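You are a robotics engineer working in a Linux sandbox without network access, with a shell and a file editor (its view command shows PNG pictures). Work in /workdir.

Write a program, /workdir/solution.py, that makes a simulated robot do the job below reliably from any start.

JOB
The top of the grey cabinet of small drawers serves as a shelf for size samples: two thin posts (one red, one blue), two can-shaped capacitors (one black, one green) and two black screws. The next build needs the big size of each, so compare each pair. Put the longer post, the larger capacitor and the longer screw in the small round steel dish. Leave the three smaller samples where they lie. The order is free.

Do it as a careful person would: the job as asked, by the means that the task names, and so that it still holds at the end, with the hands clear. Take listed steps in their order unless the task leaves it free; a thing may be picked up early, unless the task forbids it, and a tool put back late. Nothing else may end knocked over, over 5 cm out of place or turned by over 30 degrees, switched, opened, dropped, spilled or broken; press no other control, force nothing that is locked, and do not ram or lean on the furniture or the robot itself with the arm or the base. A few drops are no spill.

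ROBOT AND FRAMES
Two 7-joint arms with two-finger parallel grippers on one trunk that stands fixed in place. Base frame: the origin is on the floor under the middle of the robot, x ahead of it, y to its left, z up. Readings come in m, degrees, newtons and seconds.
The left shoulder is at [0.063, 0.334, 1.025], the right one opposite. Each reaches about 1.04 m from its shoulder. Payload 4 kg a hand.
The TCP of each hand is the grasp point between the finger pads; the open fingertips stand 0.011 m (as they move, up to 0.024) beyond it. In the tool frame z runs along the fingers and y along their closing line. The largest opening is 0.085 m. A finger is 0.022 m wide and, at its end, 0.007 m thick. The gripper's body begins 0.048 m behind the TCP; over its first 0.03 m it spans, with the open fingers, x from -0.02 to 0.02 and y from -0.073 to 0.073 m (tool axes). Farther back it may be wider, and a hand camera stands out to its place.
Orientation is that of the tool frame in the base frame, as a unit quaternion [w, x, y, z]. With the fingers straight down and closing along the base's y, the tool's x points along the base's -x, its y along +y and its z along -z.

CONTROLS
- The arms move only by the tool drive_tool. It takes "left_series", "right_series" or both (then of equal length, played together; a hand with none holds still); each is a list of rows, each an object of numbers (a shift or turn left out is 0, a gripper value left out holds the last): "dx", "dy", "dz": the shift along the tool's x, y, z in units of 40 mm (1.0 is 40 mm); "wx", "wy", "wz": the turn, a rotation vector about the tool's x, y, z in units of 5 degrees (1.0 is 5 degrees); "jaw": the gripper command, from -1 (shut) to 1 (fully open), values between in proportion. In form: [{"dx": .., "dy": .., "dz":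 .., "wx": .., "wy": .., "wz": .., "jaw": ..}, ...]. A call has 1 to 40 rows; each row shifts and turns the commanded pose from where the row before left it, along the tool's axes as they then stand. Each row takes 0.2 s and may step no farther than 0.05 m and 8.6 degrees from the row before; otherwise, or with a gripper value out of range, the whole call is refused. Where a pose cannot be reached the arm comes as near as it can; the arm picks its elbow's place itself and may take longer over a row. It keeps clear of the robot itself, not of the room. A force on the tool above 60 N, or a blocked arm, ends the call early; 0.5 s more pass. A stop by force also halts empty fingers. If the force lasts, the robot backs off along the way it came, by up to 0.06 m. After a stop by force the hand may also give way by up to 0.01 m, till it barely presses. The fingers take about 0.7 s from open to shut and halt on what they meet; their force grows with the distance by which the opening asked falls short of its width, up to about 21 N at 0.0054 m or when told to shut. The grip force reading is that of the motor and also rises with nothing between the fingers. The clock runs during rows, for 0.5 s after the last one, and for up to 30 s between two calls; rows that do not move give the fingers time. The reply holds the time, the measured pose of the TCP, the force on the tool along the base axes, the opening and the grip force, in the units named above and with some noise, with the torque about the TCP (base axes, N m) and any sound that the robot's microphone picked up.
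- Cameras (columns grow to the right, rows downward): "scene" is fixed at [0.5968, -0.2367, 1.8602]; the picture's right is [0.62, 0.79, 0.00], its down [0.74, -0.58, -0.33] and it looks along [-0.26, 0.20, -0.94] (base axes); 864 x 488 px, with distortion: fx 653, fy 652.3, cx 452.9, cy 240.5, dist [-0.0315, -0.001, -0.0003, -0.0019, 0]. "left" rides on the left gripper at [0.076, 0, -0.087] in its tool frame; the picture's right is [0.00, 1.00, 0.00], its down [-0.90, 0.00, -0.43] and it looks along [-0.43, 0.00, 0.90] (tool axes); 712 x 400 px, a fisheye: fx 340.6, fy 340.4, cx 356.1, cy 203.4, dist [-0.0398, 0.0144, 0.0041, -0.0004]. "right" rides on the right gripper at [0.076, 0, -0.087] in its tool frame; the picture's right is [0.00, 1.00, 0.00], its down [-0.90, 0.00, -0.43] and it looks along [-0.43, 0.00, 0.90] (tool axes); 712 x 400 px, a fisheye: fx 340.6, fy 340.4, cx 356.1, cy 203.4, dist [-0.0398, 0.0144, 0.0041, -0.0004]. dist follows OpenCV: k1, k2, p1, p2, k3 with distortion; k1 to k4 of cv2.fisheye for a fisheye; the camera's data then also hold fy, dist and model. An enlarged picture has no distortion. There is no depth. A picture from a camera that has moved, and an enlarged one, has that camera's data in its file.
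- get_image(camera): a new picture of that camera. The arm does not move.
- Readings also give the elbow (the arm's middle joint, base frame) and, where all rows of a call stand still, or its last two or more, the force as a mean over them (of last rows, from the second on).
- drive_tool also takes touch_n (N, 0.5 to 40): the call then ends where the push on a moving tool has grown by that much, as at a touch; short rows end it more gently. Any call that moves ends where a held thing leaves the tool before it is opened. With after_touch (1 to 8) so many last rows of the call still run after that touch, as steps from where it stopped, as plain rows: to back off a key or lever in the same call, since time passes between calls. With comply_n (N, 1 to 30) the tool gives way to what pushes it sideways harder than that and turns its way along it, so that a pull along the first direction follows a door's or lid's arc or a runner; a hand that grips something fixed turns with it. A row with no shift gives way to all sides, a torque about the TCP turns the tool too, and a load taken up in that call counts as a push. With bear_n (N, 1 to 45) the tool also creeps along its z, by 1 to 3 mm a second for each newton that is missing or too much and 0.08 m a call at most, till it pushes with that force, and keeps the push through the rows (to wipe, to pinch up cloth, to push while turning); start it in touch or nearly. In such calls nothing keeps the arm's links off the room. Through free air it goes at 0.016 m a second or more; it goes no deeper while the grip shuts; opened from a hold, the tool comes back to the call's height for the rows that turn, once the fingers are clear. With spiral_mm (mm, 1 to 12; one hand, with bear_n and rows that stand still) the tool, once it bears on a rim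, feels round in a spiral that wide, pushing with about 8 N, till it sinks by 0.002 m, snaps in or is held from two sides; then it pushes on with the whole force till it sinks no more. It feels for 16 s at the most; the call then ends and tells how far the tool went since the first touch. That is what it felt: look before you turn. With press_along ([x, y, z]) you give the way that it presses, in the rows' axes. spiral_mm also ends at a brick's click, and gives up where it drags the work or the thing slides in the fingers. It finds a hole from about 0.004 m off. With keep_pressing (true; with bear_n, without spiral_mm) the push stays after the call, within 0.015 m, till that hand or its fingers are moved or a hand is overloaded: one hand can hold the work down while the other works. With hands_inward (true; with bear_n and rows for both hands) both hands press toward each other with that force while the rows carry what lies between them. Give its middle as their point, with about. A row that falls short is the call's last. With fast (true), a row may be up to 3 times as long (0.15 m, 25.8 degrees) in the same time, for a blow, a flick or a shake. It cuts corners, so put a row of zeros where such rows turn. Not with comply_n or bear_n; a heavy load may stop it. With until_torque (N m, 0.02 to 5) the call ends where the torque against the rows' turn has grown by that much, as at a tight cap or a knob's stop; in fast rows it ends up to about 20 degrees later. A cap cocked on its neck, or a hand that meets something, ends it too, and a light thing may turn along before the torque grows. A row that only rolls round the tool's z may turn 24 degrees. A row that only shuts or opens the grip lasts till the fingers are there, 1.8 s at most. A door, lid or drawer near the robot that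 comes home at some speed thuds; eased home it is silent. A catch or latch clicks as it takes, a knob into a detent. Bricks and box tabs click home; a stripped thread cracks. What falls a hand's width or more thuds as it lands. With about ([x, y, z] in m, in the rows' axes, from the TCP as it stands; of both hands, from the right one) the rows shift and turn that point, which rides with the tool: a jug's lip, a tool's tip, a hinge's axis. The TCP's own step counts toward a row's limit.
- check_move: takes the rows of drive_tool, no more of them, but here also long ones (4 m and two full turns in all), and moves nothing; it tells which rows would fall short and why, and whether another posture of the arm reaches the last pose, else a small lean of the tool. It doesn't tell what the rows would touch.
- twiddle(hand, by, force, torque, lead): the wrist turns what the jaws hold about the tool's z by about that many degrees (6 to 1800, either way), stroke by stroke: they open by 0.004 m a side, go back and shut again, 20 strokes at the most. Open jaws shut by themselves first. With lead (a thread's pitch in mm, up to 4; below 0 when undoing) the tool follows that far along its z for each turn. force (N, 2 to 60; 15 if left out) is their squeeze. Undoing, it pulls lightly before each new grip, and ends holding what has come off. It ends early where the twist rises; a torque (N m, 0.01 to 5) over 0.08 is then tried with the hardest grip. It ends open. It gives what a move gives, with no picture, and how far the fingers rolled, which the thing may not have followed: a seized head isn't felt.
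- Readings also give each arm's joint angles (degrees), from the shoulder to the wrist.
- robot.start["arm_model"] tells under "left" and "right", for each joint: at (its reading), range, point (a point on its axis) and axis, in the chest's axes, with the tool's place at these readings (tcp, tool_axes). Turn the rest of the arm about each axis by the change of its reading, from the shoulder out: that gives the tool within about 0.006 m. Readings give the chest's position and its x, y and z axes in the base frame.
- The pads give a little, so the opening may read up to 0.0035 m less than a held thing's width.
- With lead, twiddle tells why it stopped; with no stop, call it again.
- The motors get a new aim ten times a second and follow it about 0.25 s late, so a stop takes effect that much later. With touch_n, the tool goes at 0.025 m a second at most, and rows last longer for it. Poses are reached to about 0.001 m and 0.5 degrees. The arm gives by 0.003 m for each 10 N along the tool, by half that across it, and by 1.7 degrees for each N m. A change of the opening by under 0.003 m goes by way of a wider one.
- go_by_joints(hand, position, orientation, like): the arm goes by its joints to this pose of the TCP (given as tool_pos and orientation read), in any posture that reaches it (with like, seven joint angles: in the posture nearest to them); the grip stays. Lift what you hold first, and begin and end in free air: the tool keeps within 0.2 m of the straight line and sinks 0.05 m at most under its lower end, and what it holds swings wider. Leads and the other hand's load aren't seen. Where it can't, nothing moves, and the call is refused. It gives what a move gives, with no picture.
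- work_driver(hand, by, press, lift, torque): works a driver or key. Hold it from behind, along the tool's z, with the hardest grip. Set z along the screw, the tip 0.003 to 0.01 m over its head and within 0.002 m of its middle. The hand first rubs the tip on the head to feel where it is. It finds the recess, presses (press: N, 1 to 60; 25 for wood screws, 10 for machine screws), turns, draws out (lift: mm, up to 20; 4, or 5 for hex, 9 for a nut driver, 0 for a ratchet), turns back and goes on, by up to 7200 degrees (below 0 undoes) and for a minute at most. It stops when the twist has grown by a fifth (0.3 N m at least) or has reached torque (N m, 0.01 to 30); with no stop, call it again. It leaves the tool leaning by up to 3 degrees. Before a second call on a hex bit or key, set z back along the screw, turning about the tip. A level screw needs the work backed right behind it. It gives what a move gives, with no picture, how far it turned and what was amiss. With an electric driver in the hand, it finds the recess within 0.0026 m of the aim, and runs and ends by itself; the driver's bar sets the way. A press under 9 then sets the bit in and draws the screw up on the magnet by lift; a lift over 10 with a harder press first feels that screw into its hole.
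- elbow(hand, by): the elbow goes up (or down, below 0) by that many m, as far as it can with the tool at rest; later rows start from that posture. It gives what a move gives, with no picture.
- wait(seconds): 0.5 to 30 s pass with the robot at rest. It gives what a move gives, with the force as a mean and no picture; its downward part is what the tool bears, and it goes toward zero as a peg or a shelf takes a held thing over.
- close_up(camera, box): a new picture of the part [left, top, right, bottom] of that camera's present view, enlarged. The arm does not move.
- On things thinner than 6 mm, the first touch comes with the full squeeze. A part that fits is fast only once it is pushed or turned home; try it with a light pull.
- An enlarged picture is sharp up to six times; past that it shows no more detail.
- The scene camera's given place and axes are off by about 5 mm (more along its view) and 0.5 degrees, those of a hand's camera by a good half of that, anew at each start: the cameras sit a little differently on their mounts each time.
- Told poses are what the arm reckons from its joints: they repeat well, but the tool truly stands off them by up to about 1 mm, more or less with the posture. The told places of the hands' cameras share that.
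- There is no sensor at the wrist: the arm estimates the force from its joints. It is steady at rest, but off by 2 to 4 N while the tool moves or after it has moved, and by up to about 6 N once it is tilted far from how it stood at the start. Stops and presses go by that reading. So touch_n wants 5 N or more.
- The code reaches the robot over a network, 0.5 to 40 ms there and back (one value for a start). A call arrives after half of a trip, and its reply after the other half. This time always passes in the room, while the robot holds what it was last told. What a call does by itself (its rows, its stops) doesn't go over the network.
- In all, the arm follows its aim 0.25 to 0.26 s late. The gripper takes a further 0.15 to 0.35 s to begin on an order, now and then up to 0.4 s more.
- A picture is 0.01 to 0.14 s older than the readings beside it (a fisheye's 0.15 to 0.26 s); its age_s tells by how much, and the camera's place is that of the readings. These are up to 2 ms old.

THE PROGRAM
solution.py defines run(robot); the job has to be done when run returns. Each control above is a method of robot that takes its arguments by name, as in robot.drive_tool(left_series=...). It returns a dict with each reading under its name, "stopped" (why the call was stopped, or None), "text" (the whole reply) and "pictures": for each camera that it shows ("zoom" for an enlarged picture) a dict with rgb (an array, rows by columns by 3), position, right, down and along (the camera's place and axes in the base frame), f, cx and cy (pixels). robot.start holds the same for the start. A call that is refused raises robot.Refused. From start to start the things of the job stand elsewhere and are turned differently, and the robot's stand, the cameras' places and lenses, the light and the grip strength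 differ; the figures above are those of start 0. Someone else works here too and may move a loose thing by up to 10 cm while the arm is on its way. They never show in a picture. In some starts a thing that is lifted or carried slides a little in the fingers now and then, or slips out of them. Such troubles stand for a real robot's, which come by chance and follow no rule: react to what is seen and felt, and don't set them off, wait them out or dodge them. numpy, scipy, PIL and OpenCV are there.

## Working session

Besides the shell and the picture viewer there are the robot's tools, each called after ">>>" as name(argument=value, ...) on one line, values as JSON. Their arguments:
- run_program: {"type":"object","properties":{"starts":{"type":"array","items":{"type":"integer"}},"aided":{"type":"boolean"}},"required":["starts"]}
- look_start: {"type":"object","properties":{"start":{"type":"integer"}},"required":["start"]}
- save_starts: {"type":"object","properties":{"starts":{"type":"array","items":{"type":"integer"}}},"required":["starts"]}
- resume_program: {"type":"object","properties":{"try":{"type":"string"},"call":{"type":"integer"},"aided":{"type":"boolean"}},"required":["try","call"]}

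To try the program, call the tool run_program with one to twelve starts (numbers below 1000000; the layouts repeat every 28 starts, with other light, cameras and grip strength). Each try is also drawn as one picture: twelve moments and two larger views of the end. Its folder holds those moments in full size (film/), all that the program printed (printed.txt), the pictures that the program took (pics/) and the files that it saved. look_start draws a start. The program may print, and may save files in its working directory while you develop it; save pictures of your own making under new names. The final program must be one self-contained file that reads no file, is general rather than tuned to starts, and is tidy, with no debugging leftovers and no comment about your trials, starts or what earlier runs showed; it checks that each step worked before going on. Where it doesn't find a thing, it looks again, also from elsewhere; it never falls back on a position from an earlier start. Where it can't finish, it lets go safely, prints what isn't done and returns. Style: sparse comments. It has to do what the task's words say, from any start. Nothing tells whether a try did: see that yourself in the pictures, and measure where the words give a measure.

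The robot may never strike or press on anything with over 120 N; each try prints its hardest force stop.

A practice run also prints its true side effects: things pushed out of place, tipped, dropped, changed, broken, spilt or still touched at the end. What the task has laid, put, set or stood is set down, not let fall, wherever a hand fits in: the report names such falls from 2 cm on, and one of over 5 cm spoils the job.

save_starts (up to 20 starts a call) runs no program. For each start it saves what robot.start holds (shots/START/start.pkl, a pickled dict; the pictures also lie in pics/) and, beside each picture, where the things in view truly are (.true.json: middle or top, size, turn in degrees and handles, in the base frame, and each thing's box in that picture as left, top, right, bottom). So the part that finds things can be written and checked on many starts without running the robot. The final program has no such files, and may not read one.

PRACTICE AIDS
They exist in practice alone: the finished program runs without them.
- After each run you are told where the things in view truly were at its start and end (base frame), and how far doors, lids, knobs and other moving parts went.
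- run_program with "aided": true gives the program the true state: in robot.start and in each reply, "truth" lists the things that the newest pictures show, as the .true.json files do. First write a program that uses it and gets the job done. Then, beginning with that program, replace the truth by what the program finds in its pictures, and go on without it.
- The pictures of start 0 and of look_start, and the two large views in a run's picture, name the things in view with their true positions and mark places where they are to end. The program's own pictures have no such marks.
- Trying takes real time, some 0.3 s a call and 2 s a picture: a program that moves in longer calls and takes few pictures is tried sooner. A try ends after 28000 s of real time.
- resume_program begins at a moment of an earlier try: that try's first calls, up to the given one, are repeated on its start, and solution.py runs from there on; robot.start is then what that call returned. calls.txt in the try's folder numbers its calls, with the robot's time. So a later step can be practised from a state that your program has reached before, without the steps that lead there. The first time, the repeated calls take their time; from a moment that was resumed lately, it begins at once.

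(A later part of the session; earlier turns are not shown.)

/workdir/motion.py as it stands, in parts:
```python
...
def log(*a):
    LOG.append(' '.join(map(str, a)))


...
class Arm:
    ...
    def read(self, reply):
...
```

View /workdir/v/a.png

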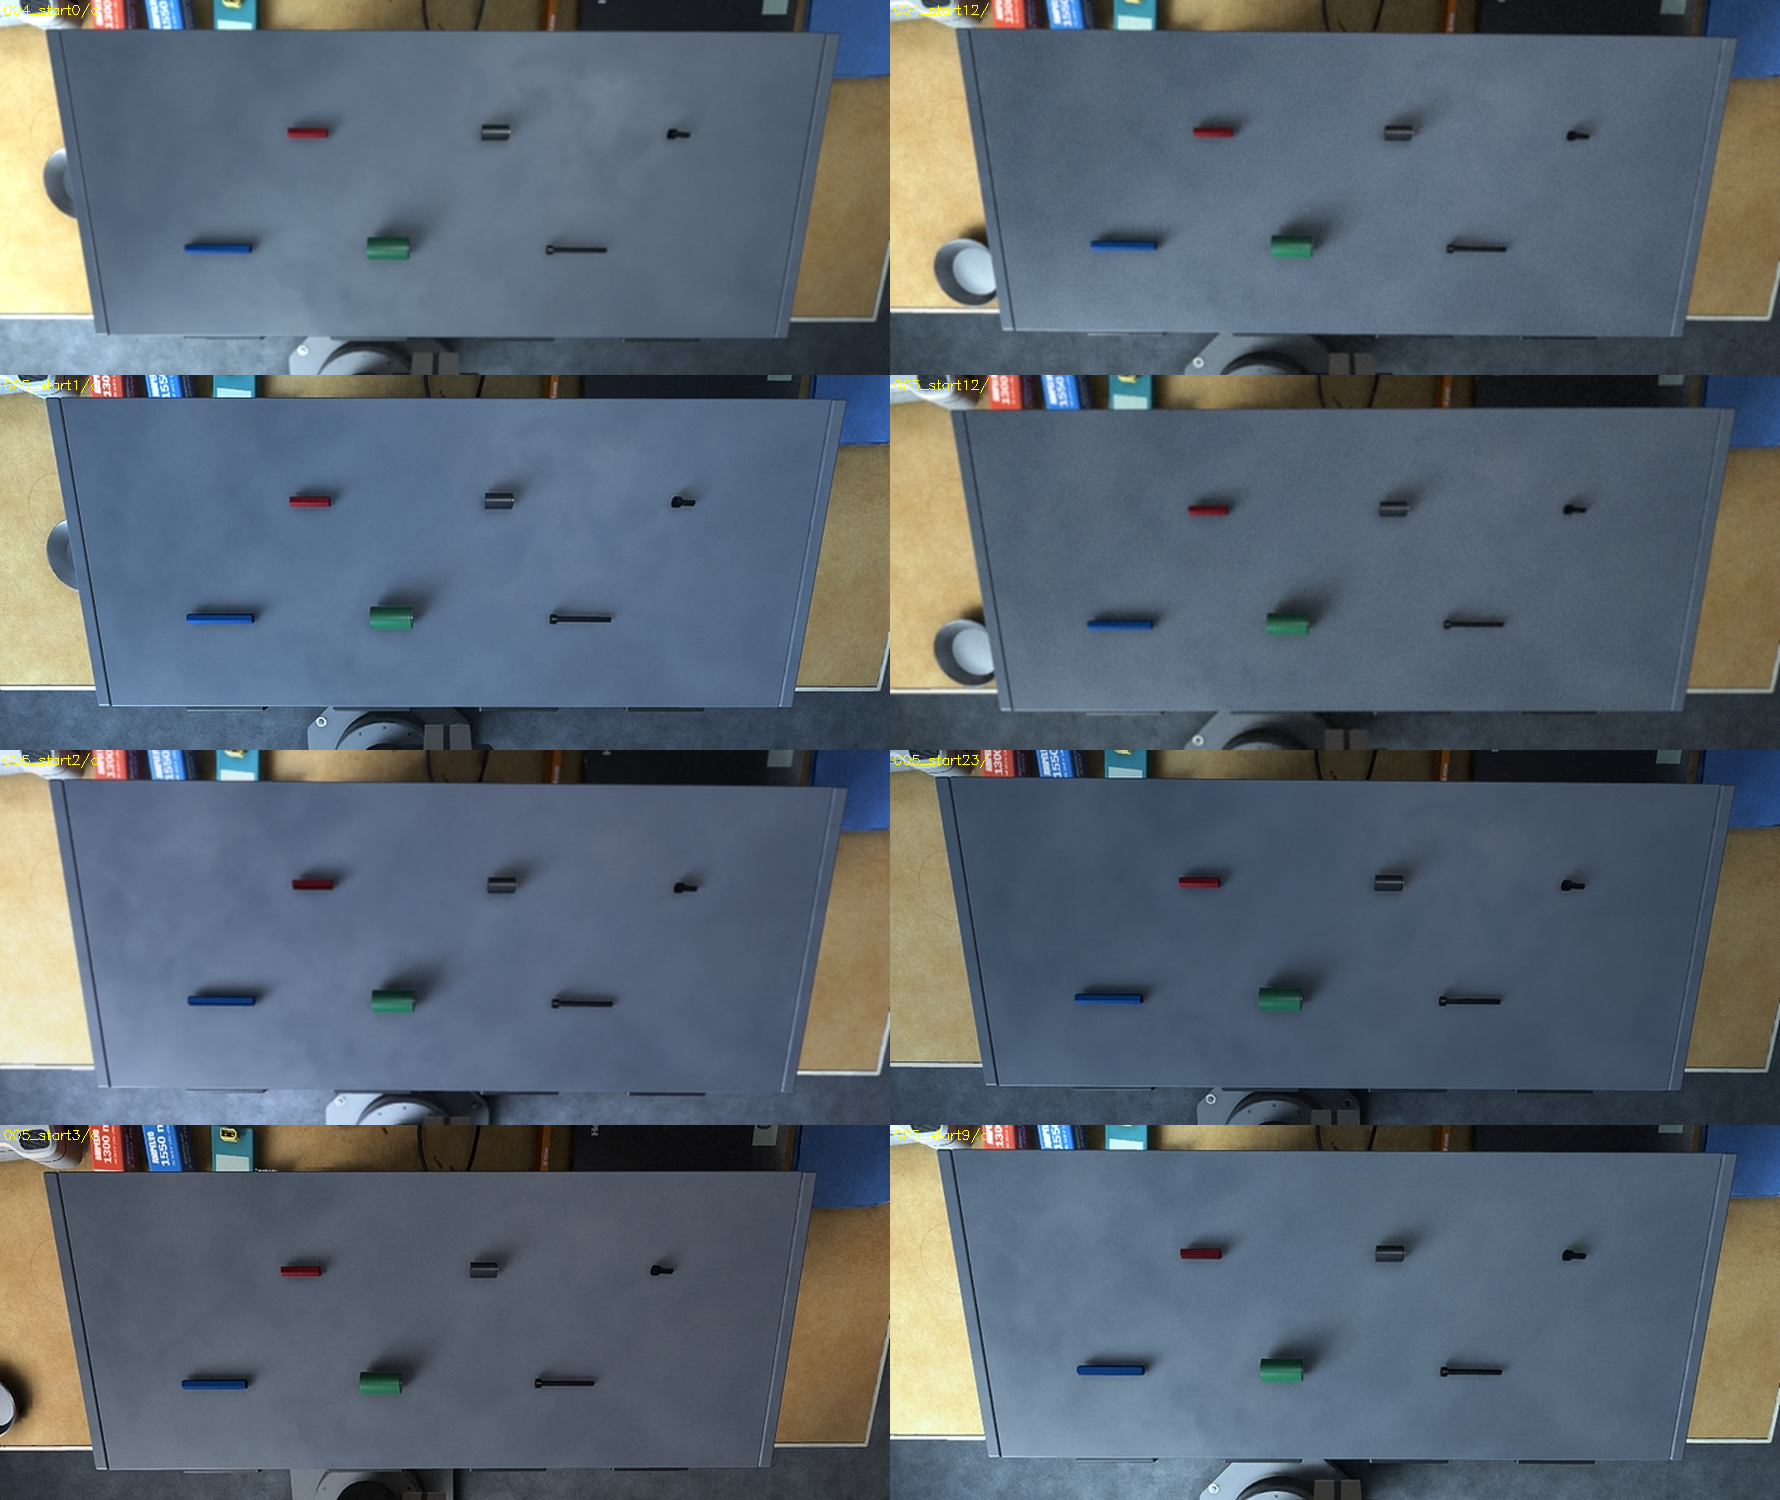

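```bash
cd /workdir; cat > p1_head.py <<'E'
"""Put the bigger sample of each pair from the cabinet's top into the steel dish."""
from dataclasses import dataclass
from itertools import combinations, product

import cv2
import numpy as np
from scipy.spatial.transform import Rotation

TIP = 0.0244        # shut fingertips beyond the TCP
STROKE = 0.085
PAD = 0.011         # half the width of a finger
FINGER = 0.008      # its thickness at the end, with the pad
UP = np.array([0.0, 0.0, 1.0])


class Trouble(Exception):
    pass


# ---------------------------------------------------------------- geometry

def heading(v):
    return np.degrees(np.arctan2(v[1], v[0]))


def unit(deg):
    return np.array([np.cos(np.radians(deg)), np.sin(np.radians(deg))])


def basis(deg):
    return np.array([unit(deg), unit(deg + 90)])


def wrap(deg, span=360.0):
    return (deg + span / 2) % span - span / 2


def apart(a, b):
    return np.linalg.norm(np.asarray(a)[..., :2] - np.asarray(b)[..., :2], axis=-1)


def square(xy, z, half):
    return np.array([[xy[0] + i * half, xy[1] + j * half, z] for i, j in product((-1, 0, 1), repeat=2)])


def box_distance(points, low, high):
    out = np.maximum(low - points, points - high)
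    return np.linalg.norm(np.maximum(out, 0), axis=-1) + np.minimum(out.max(-1), 0)


def tilt(lean):
    return Rotation.from_rotvec(np.radians([-lean[1], lean[0], 0.0])).as_matrix()


def axes(pose):
    """A pose is: fingertip x, y, z, heading of the camera's side, lean of the wrist toward x and y."""
    c, s = unit(pose[3])
    return tilt(pose[4:]) @ np.array([[c, s, 0], [s, -c, 0], [0, 0, -1.0]])


def stance(xy, z, yaw, lean):
    """The pose with the camera on top and the lowest corner of the pads at (xy, z)."""
    pose = np.array([xy[0], xy[1], z, yaw, *(-unit(yaw) * lean)])
    pose[:3] += PAD * axes(pose)[:, 0]
    return pose


def corner(pose):
    return pose[:3] - PAD * axes(pose)[:, 0]


def raised(pose, dz):
    return pose + [0, 0, dz, 0, 0, 0]


def shortfall(gap):
    """How far the fingertips fall back as they open."""
    return 0.057 - np.sqrt(0.057**2 - (gap / 2 - 0.005)**2)


def hand_boxes(gap):
    """Pads, fingers and links as (low, high) in the tool's axes, from the shut fingertips."""
    g, back = gap / 2, shortfall(gap)
    right = [((-PAD, g, -0.04), (PAD, g + FINGER, 0)),
             ((-0.007, g, -0.04), (0.007, g + 0.016, -0.002)),
             ((-0.016, g, -0.06), (0.016, g + 0.02, -0.03)),
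             ((-0.02, g, -0.09), (0.02, g + 0.045, -0.045)),
             ((-0.02, 0.002, -0.11), (0.02, 0.073, -0.065))]
    right = np.array(right) - [0, 0, back]
    return np.concatenate([right, np.sort(right * [1, -1, 1], axis=1)])


def vertices(box):
    return np.array(list(product(*box.T)))


@dataclass
class Sample:
    colour: str
    length: float
    width: float
    xy: np.ndarray
    angle: float
    place: str = 'shelf'
    name: str = 'sample'

    def spine(self):
        return self.xy + np.outer(np.linspace(-0.5, 0.5, 13) * self.length, unit(self.angle))


@dataclass
class Shelf:
    xy: np.ndarray
    half: np.ndarray
    angle: float
    z: float

    def local(self, xy):
        return (xy - self.xy) @ basis(self.angle).T

    def world(self, u, v):
        return self.xy + np.array([u, v]) @ basis(self.angle)

    def inset(self, xy):
        return -box_distance(self.local(xy), -self.half, self.half)

    def distance(self, points):
        p = np.column_stack([self.local(points[:, :2]), points[:, 2]])
        return box_distance(p, [*-self.half, 0.0], [*self.half, self.z])


@dataclass
class Dish:
    xy: np.ndarray
    radius: float
    rim: float

E
cat > p2_vision.py <<'E'

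# ---------------------------------------------------------------- vision

def project(pic, points):
    d = np.asarray(points, float) - pic['position']
    x, y, z = d @ pic['right'], d @ pic['down'], d @ pic['along']
    if pic.get('model') == 'fisheye':
        r = np.maximum(np.hypot(x, y), 1e-9)
        t = np.arctan2(r, z)
        gain = t * np.polyval([*pic['dist'][::-1], 1], t * t) / r
        x, y = x * gain, y * gain
    else:
        x, y = x / np.maximum(z, 1e-4), y / np.maximum(z, 1e-4)
        if pic.get('model') == 'radial':
            k1, k2, p1, p2, k3 = pic['dist']
            q = np.minimum(x * x + y * y, 2.0)
            gain = np.polyval([k3, k2, k1, 1], q)
            x, y = (x * gain + 2 * p1 * x * y + p2 * (q + 2 * x * x),
                    y * gain + 2 * p2 * x * y + p1 * (q + 2 * y * y))
    return np.stack([pic['cx'] + pic['f'] * x, pic['cy'] + pic.get('fy', pic['f']) * y], -1) - 0.5


def resample(image, pixels, border=cv2.BORDER_REPLICATE):
    return cv2.remap(image, np.clip(pixels, -9, 9999).astype(np.float32), None, cv2.INTER_LINEAR, borderMode=border)


def ramp(x, low, high):
    return np.clip((x - low) / (high - low), 0, 1)


class TopView:
    """A picture laid out to scale on a level plane; columns run along x, rows along y."""

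    def __init__(self, pic, xy, z, half, res):
        self.eye, self.z, self.res = pic['position'], z, res
        self.origin = np.asarray(xy[:2]) - half
        steps = np.arange(int(2 * half / res) + 1) * res
        self.grid = self.origin + np.stack(np.meshgrid(steps, steps), -1)
        pixels = project(pic, np.dstack([self.grid, np.full(self.grid.shape[:2], z)]))
        self.rgb = resample(cv2.GaussianBlur(pic['rgb'], (0, 0), 0.7), pixels)
        free = pic.get('free', np.full(pic['rgb'].shape[:2], 255, np.uint8))
        self.seen = resample(free, pixels, cv2.BORDER_CONSTANT) > 250
        self.log = np.log(self.rgb.astype(np.float32) + 10)

    def disc(self, diameter):
        n = int(diameter / self.res) | 1
        return cv2.getStructuringElement(cv2.MORPH_ELLIPSE, (n, n))

    def at(self, image, xy):
        return resample(image.astype(np.float32), (xy - self.origin) / self.res, cv2.BORDER_CONSTANT)

    def ray(self, xy):
        d = np.append(xy, self.z) - self.eye
        return self.eye, d / np.linalg.norm(d)

    def yellowness(self):
        return np.minimum(self.log[..., 0], self.log[..., 1] + 0.1) - self.log[..., 2]

    def evidence(self, colour, widest=0.008):
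        """How much each pixel looks like a sample of that colour, from 0 to 1."""
        r, g, b = self.log.transpose(2, 0, 1)
        tint = {'red': ramp(np.minimum(r - g, r - b), 0.4, 0.7),
                'green': ramp(np.minimum(g - r - 0.15, g - b + 0.1), 0.08, 0.28),
                'blue': ramp(np.minimum(b - r - 0.45, b - g), 0.2, 0.45)}
        if colour in tint:
            return tint[colour] * self.seen
        light = self.log.max(-1)
        ground = cv2.morphologyEx(cv2.GaussianBlur(light, (0, 0), 1.5), cv2.MORPH_CLOSE, self.disc(widest))
        return ramp(ground - light, 0.25, 0.55) * (1 - np.max(list(tint.values()), 0)) * self.seen


def meet(ray_a, ray_b):
    """Where two rays come nearest, and by how much they miss."""
    (p, u), (q, v) = ray_a, ray_b
    s, t = np.linalg.lstsq(np.column_stack([u, -v]), q - p, rcond=None)[0]
    a, b = p + s * u, q + t * v
    return (a + b) / 2, np.linalg.norm(a - b) if min(s, t) > 0 and u @ v < 0.99 else np.inf


def blobs(view, mask, colour):
    count, labels, stats, _ = cv2.connectedComponentsWithStats(mask.astype(np.uint8))
    for k in range(1, count):
        if 1.5e-5 < stats[k, cv2.CC_STAT_AREA] * view.res**2 < 1e-3:
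            points = view.grid[labels == k]
            angle = heading(np.linalg.eigh(np.cov(points.T))[1][:, 1])
            low, high = np.percentile(points @ basis(angle).T, [0.5, 99.5], axis=0)
            length = high[0] - low[0] + view.res
            yield Sample(colour, length, len(points) * view.res**2 / length, (low + high) / 2 @ basis(angle), angle)


def coloured_on_grey(view):
    for colour in ('red', 'green', 'blue'):
        for s in blobs(view, view.evidence(colour) > 0.4, colour):
            ring = s.xy + (s.length / 2 + 0.008) * unit(np.arange(0, 360, 10)).T[None]
            around = view.at(view.log, ring)[0]
            around = around[view.at(view.seen, ring)[0] > 0.9]
            if s.length < 0.06 and len(around) > 18:
                middle = np.median(around, 0)
                if -0.15 < middle[2] - middle[0] < 0.7 and np.mean(np.abs(around - middle).max(1) < 0.2) > 0.7:
                    yield s


def locate_samples(pics, guess):
    """The middle of the coloured samples, by crossing the views; None if too few agree."""
    views = [TopView(pic, (0.55, 0.0), guess, 0.6, 0.0012) for pic in pics]
    rays = [(s.colour, view.ray(s.xy)) for view in views for s in coloured_on_grey(view)]
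    found = [(c, *meet(a, b)) for (c, a), (d, b) in combinations(rays, 2) if c == d]
    found = [(c, p) for c, p, miss in found if miss < 0.025]
    groups = [[(c, q) for c, q in found if abs(q[2] - p[2]) < 0.025 and apart(p, q) < 0.35] for _, p in found]
    groups = [g for g in groups if len({c for c, _ in g}) > 1]
    return np.median([p for _, p in max(groups, key=len)], 0) if groups else None


def outline(pic, seed, z):
    """The rectangle of the even surface round the seed; None if its four sides do not show."""
    view = TopView(pic, seed, z, 0.36, 0.001)
    even = np.log(cv2.medianBlur(view.rgb, 27).astype(np.float32) + 10)
    ways, radii = unit(np.arange(0, 360, 0.5)).T, np.arange(0, 0.36, 0.001)
    fan = seed[:2] + ways[:, None] * radii[:, None]
    rays = view.at(even, fan)
    jump = np.abs(rays[:, 4:] - rays[:, :-4]).max(-1)
    first = np.minimum((jump > 0.09).argmax(1), jump.shape[1] - 8)
    hit = first + np.array([row[k:k + 8].argmax() for row, k in zip(jump, first)]) + 2
    points = (ways * radii[hit, None])[(first > 0) & (view.at(view.seen, fan)[np.arange(len(hit)), hit + 1] > 0.9)]
    fits = []
    for angle in np.arange(-45, 45, 0.5):
        sides, counts = [], []
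        for d in (points @ np.vstack([basis(angle), -basis(angle)]).T).T:
            votes = np.convolve(np.histogram(d, 360, (0, 0.36))[0], [1, 2, 2, 2, 1], 'same') / 2
            sides.append((votes.argmax() + 0.5) / 1000)
            counts.append(votes.max())
        fits.append((sum(counts), min(counts), angle, np.array(sides)))
    _, weakest, angle, sides = max(fits, key=lambda fit: fit[0])
    if weakest < 12:
        return None
    return Shelf(seed[:2] + (sides[:2] - sides[2:]) / 2 @ basis(angle), (sides[:2] + sides[2:]) / 2, angle, z)


def measure_pairs(view, shelf):
    """The pairs of posts, screws and capacitors; None unless all six show."""
    inside = shelf.inset(view.grid) > 0.009
    masks = {c: (view.evidence(c) > 0.4) & inside for c in ('red', 'green', 'blue')}
    shade = cv2.dilate(np.any(list(masks.values()), 0).astype(np.uint8), view.disc(0.016)) > 0
    masks['black'] = (view.evidence('black', 0.016) > 0.5) & inside & ~shade
    found = {}
    for colour, mask in masks.items():
        mask = cv2.morphologyEx(mask.astype(np.uint8), cv2.MORPH_CLOSE, view.disc(0.006))
        found[colour] = [s for s in blobs(view, mask, colour) if s.width > 0.002 and s.length > 0.006]
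    if [len(found[c]) for c in masks] != [1, 1, 1, 3]:
        return None
    black = sorted(found['black'], key=lambda s: s.width)
    return {'post': found['red'] + found['blue'], 'screw': black[:2], 'capacitor': black[2:] + found['green']}


def find_sample(view, sample, allowed=True):
    """Middle and angle of a bar of the sample's colour and size; None if there is none."""
    mark = view.evidence(sample.colour, sample.width + 0.005).astype(np.float32)
    half = np.array([sample.length, sample.width]) / 2
    n = int((half[0] + 0.006) / view.res)
    cells = np.stack(np.meshgrid(*[np.arange(-n, n + 1) * view.res] * 2), -1)
    angles, scores = np.arange(0, 180, 7.5), []
    for angle in angles:
        out = box_distance(cells @ basis(angle).T, -half, half)
        body, ring = out < 0, (out > 0.001) & (out < 0.004)
        scores.append(cv2.filter2D(mark, -1, body / body.sum() - ring / ring.sum()))
    score, best = np.max(scores, 0) * allowed, np.argmax(scores, 0)
    for _ in range(8):
        peak = np.unravel_index(score.argmax(), score.shape)
        if score[peak] < 0.4:
            break
        fit = fit_bar(view, mark, view.grid[peak], angles[best[peak]], half)
        if fit:
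            return fit
        score[apart(view.grid, view.grid[peak]) < half[0]] = 0
    return None


def fit_bar(view, mark, xy, angle, half):
    u = np.arange(-half[0] - 0.012, half[0] + 0.012, 0.00025)
    v = np.arange(-half[1] - 0.0015, half[1] + 0.0016, 0.00025)
    cells = np.stack(np.meshgrid(u, v), -1)
    for _ in range(3):
        patch = view.at(mark, xy + cells @ basis(angle))
        thick = np.convolve(patch.sum(0) * 0.00025, np.ones(5) / 5, 'same')
        runs = cv2.connectedComponents((thick > 0.8 * half[1]).astype(np.uint8)[None])[1][0]
        if not runs.any():
            return None
        run = runs == np.bincount(runs)[1:].argmax() + 1
        if run.sum() < 12:
            return None
        slope, offset = np.polyfit(u[run], v @ patch[:, run] / (patch[:, run].sum(0) + 1e-6), 1)
        middle = u[run].mean()
        xy = xy + np.array([middle, offset + slope * middle]) @ basis(angle)
        angle += np.degrees(np.arctan(slope))
    return (xy, angle) if abs(np.ptp(u[run]) - 2 * half[0]) < 0.0025 + 0.25 * half[0] else None


def find_circles(view, radii, count=1):
    """Round, colourless things on the wooden bench, as (middle, radius, share of the rim that fits)."""
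    yellow = cv2.GaussianBlur(np.clip(view.yellowness(), -0.1, 0.3), (0, 0), 1.0) / 0.4
    seen = view.seen.astype(np.float32)
    n = int((max(radii) + 0.008) / view.res)
    r = np.hypot(*np.meshgrid(*[np.arange(-n, n + 1) * view.res] * 2))

    def mean(ring):
        ring = (ring / ring.sum()).astype(np.float32)
        share = cv2.filter2D(seen, -1, ring, borderType=cv2.BORDER_CONSTANT)
        return cv2.filter2D(yellow * seen, -1, ring, borderType=cv2.BORDER_CONSTANT) / np.maximum(share, 0.05), share

    scores = []
    for radius in radii:
        (outer, share), (inner, _) = mean(np.abs(r - radius - 0.003) < 0.002), mean(np.abs(r - radius + 0.004) < 0.003)
        scores.append((outer - inner) * ramp(share, 0.2, 0.4))
    score, best = np.max(scores, 0), np.argmax(scores, 0)
    found = []
    for _ in range(count + 3):
        peak = np.unravel_index(score.argmax(), score.shape)
        if score[peak] < 0.2 or len(found) == count:
            break
        found += fit_circle(view, view.grid[peak], radii[best[peak]])
        score[apart(view.grid, view.grid[peak]) < max(radii)] = 0
    return found


def fit_circle(view, xy, radius):
    ways, steps = unit(np.arange(0, 360, 3)).T, np.arange(-0.006, 0.006, 0.00025)
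    fan = xy + ways[:, None] * (radius + steps)[:, None]
    whole = view.at(view.seen, fan).min(1) > 0.9
    rise = view.at(np.clip(view.yellowness(), -0.2, 0.5), fan)
    rise = cv2.GaussianBlur(rise[:, 4:] - rise[:, :-4], (5, 3), 0)
    points = fan[np.arange(len(ways)), rise.argmax(1) + 2][whole]
    if len(points) < 36:
        return []
    for scale in (0.003, 0.002, 0.001, 0.001, 0.001, 0.001):
        d = apart(points, xy)
        weight = 1 / (1 + ((d - radius) / scale)**2)
        slopes = np.column_stack([(points - xy) / d[:, None], np.ones(len(d))])
        step = np.linalg.lstsq(slopes * weight[:, None], (d - radius) * weight, rcond=None)[0]
        xy, radius = xy + step[:2], radius + step[2]
    share = np.mean(np.abs(apart(points, xy) - radius) < 0.0008 + view.res / 2)
    return [(xy, radius, share)] if share > 0.6 else []


def locate_dish(pics, guess):
    """The dish, by crossing the views; None if no two agree."""
    sightings = []
    for pic in pics:
        view = TopView(pic, (0.55, 0.0), guess, 0.7, 0.0015)
        sightings += [(view.ray(xy), radius / (view.eye[2] - guess), share)
                      for xy, radius, share in find_circles(view, np.arange(0.03, 0.052, 0.002), 3)]
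    found = []
    for (a, size_a, share_a), (b, size_b, share_b) in combinations(sightings, 2):
        point, miss = meet(a, b)
        radii = size_a * (a[0][2] - point[2]), size_b * (b[0][2] - point[2])
        if miss < 0.03 and abs(radii[0] - radii[1]) < 0.004 and abs(point[2] - guess) < 0.2:
            found.append((share_a + share_b - 10 * miss, Dish(point[:2], np.mean(radii), point[2])))
    return max(found, key=lambda f: f[0])[1] if found else None


def fingertip_offset(pic, tip, tool):
    """Where the shut fingertips show against where they should, across and along the fingers."""
    res, steps = 0.0001, np.arange(-0.022, 0.022, 0.0001)
    face = tip + PAD * tool[:, 0] + steps[None, :, None] * tool[:, 1] + steps[:, None, None] * tool[:, 2]
    light = np.log(resample(cv2.GaussianBlur(pic['rgb'], (0, 0), 1.2), project(pic, face)).astype(np.float32) + 10)
    across, along = (cv2.Sobel(light, cv2.CV_32F, *order) / 8 for order in ((1, 0), (0, 1)))
    across = np.minimum(np.abs(cv2.blur(across, (1, 30))).max(-1), 0.03)
    along = np.minimum(np.abs(cv2.blur(along, (30, 1))).max(-1), 0.03)
    mid, half = len(steps) // 2, int(0.0075 / res)
    shifts, scores = np.arange(-65, 66), np.zeros((131, 131))
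    sides, end = cv2.blur(across, (3, 100)), cv2.blur(along, (2 * half, 3))
    for y in (-half, -10, 10, half):
        scores += sides[np.ix_(mid + shifts - 55, mid + shifts + y)] / 4
    scores += end[np.ix_(mid + shifts, mid + shifts)]
    row, column = np.unravel_index(scores.argmax(), scores.shape)
    return np.array([0, shifts[column], shifts[row]]) * res if scores.max() > 0.02 else None

E
cat > t_start.py <<'E'
import pickle,json,os,sys,time
exec(open('p1_head.py').read()+open('p2_vision.py').read())
for s in (map(int,sys.argv[1:]) if sys.argv[1:] else sorted(int(x) for x in os.listdir('shots'))):
    T={}
    for c in ['scene','left','right']:
        for t in json.load(open(f'shots/{s}/pics/000_{c}.true.json'))['things']: T.setdefault(t['name'],t)
    P=pickle.load(open(f'shots/{s}/start.pkl','rb'))['pictures']
    t=time.time(); p=locate_samples(list(P.values()),1.0); t1=time.time()-t
    n=[''.join(x.colour[0] for x in coloured_on_grey(TopView(pic,(.55,0),1.0,.6,.0012))) for pic in P.values()]
    t=time.time(); d=locate_dish(list(P.values()),0.75); t2=time.time()-t
    print(s,n,None if p is None else np.round(p-T['large capacitor']['centre'],3),'%.1f'%t1, None if d is None else (np.round(d.xy-T['steel parts dish']['centre'][:2],3),round(d.radius,4),round(d.rim,3)),'%.1f'%t2)
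E
python3 t_start.py
```

```text
0 ['rgb', 'rg', 'rgb'] [ 0.007  0.031 -0.013] 1.1 (array([ 0.011, -0.003]), np.float64(0.0401), np.float64(0.743)) 8.1
1 ['rgb', 'gbb', 'gb'] None 0.9 (array([-0.009,  0.   ]), np.float64(0.0401), np.float64(0.764)) 8.0
2 ['gb', '', 'g'] None 0.8 (array([-0.001, -0.007]), np.float64(0.0385), np.float64(0.773)) 6.0
3 ['gb', 'rgb', 'gb'] [ 0.003  0.042 -0.008] 0.7 (array([0.008, 0.001]), np.float64(0.0398), np.float64(0.748)) 6.7
4 ['rgb', 'rrg', 'g'] [-0.005  0.005  0.006] 0.8 (array([-0.006, -0.009]), np.float64(0.0376), np.float64(0.787)) 7.6
5 ['rrgb', 'rg', 'g'] [-0.004 -0.004  0.002] 0.6 (array([-0.002, -0.011]), np.float64(0.0393), np.float64(0.765)) 7.8
6 ['rggb', 'rg', 'gb'] [-0.001 -0.     0.001] 0.8 (array([-0.001, -0.002]), np.float64(0.0389), np.float64(0.762)) 7.9
7 ['gbbb', 'rg', 'gbbb'] [-0.009  0.001  0.007] 0.9 (array([-0.007, -0.009]), np.float64(0.0379), np.float64(0.783)) 8.0
8 ['rgb', 'gb', 'gb'] None 0.8 (array([0.013, 0.01 ]), np.float64(0.0407), np.float64(0.748)) 6.6
9 ['gb', 'gbbb', 'b'] [-0.001  0.05  -0.003] 0.8 (array([ 0.002, -0.001]), np.float64(0.0391), np.float64(0.761)) 7.6
10 ['gb', 'gb', 'gb'] [-0.002  0.045  0.001] 0.8 (array([ 0.004, -0.   ]), np.float64(0.0402), np.float64(0.757)) 6.7
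11 ['gb', 'rg', 'gb'] [-0.002  0.001 -0.   ] 0.9 (array([0.003, 0.002]), np.float64(0.0395), np.float64(0.763)) 7.9
12 ['rgb', 'rgbb', 'gg'] [ 0.001  0.003 -0.004] 0.8 (array([ 0.006, -0.005]), np.float64(0.0392), np.float64(0.765)) 7.4
13 ['rgb', 'rgbbb', 'rgb'] [-0.001  0.043  0.   ] 0.8 (array([ 0.003, -0.004]), np.float64(0.0383), np.float64(0.773)) 6.6
14 ['rgbb', 'g', 'g'] None 0.9 (array([0.006, 0.012]), np.float64(0.0414), np.float64(0.735)) 7.4
15 ['rgb', 'g', 'gg'] None 0.9 (array([-0.002, -0.008]), np.float64(0.0384), np.float64(0.778)) 7.2
16 ['rgb', 'rg', 'gg'] [-0.001  0.005  0.007] 0.9 None 7.8
17 ['rgb', 'rg', 'b'] [ 0.003  0.038 -0.005] 0.7 (array([ 0.006, -0.003]), np.float64(0.0392), np.float64(0.764)) 7.7
18 ['gb', 'gb', 'ggb'] [ 0.     0.087 -0.01 ] 0.8 (array([ 0.   , -0.004]), np.float64(0.0397), np.float64(0.76)) 6.0
19 ['gb', 'rg', ''] None 0.8 (array([ 0.004, -0.005]), np.float64(0.0392), np.float64(0.761)) 5.3
20 ['gb', 'rg', 'gb'] None 0.6 (array([0.004, 0.001]), np.float64(0.0393), np.float64(0.759)) 5.3
21 ['rgb', 'rrgb', 'g'] [-0.     0.004  0.004] 0.8 (array([-0.001, -0.004]), np.float64(0.0384), np.float64(0.786)) 5.0
22 ['rgb', 'gb', 'gb'] [ 0.004  0.05  -0.006] 0.6 (array([0.009, 0.003]), np.float64(0.0405), np.float64(0.739)) 5.1
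23 ['gb', 'rgb', 'g'] None 0.6 (array([-0.003,  0.   ]), np.float64(0.0392), np.float64(0.774)) 5.1
24 ['rgb', 'rgb', 'gb'] [ 0.003  0.007 -0.001] 0.6 None 5.1
25 ['gb', 'rg', 'gb'] None 0.6 (array([-0.001, -0.005]), np.float64(0.0385), np.float64(0.775)) 5.1
26 ['rgb', 'rgb', 'g'] [ 0.003  0.008 -0.004] 0.7 (array([0.006, 0.008]), np.float64(0.0412), np.float64(0.751)) 7.5
27 ['rgb', '', 'rgb'] [ 0.002  0.041 -0.008] 1.1 (array([0.004, 0.   ]), np.float64(0.0406), np.float64(0.746)) 8.2
```

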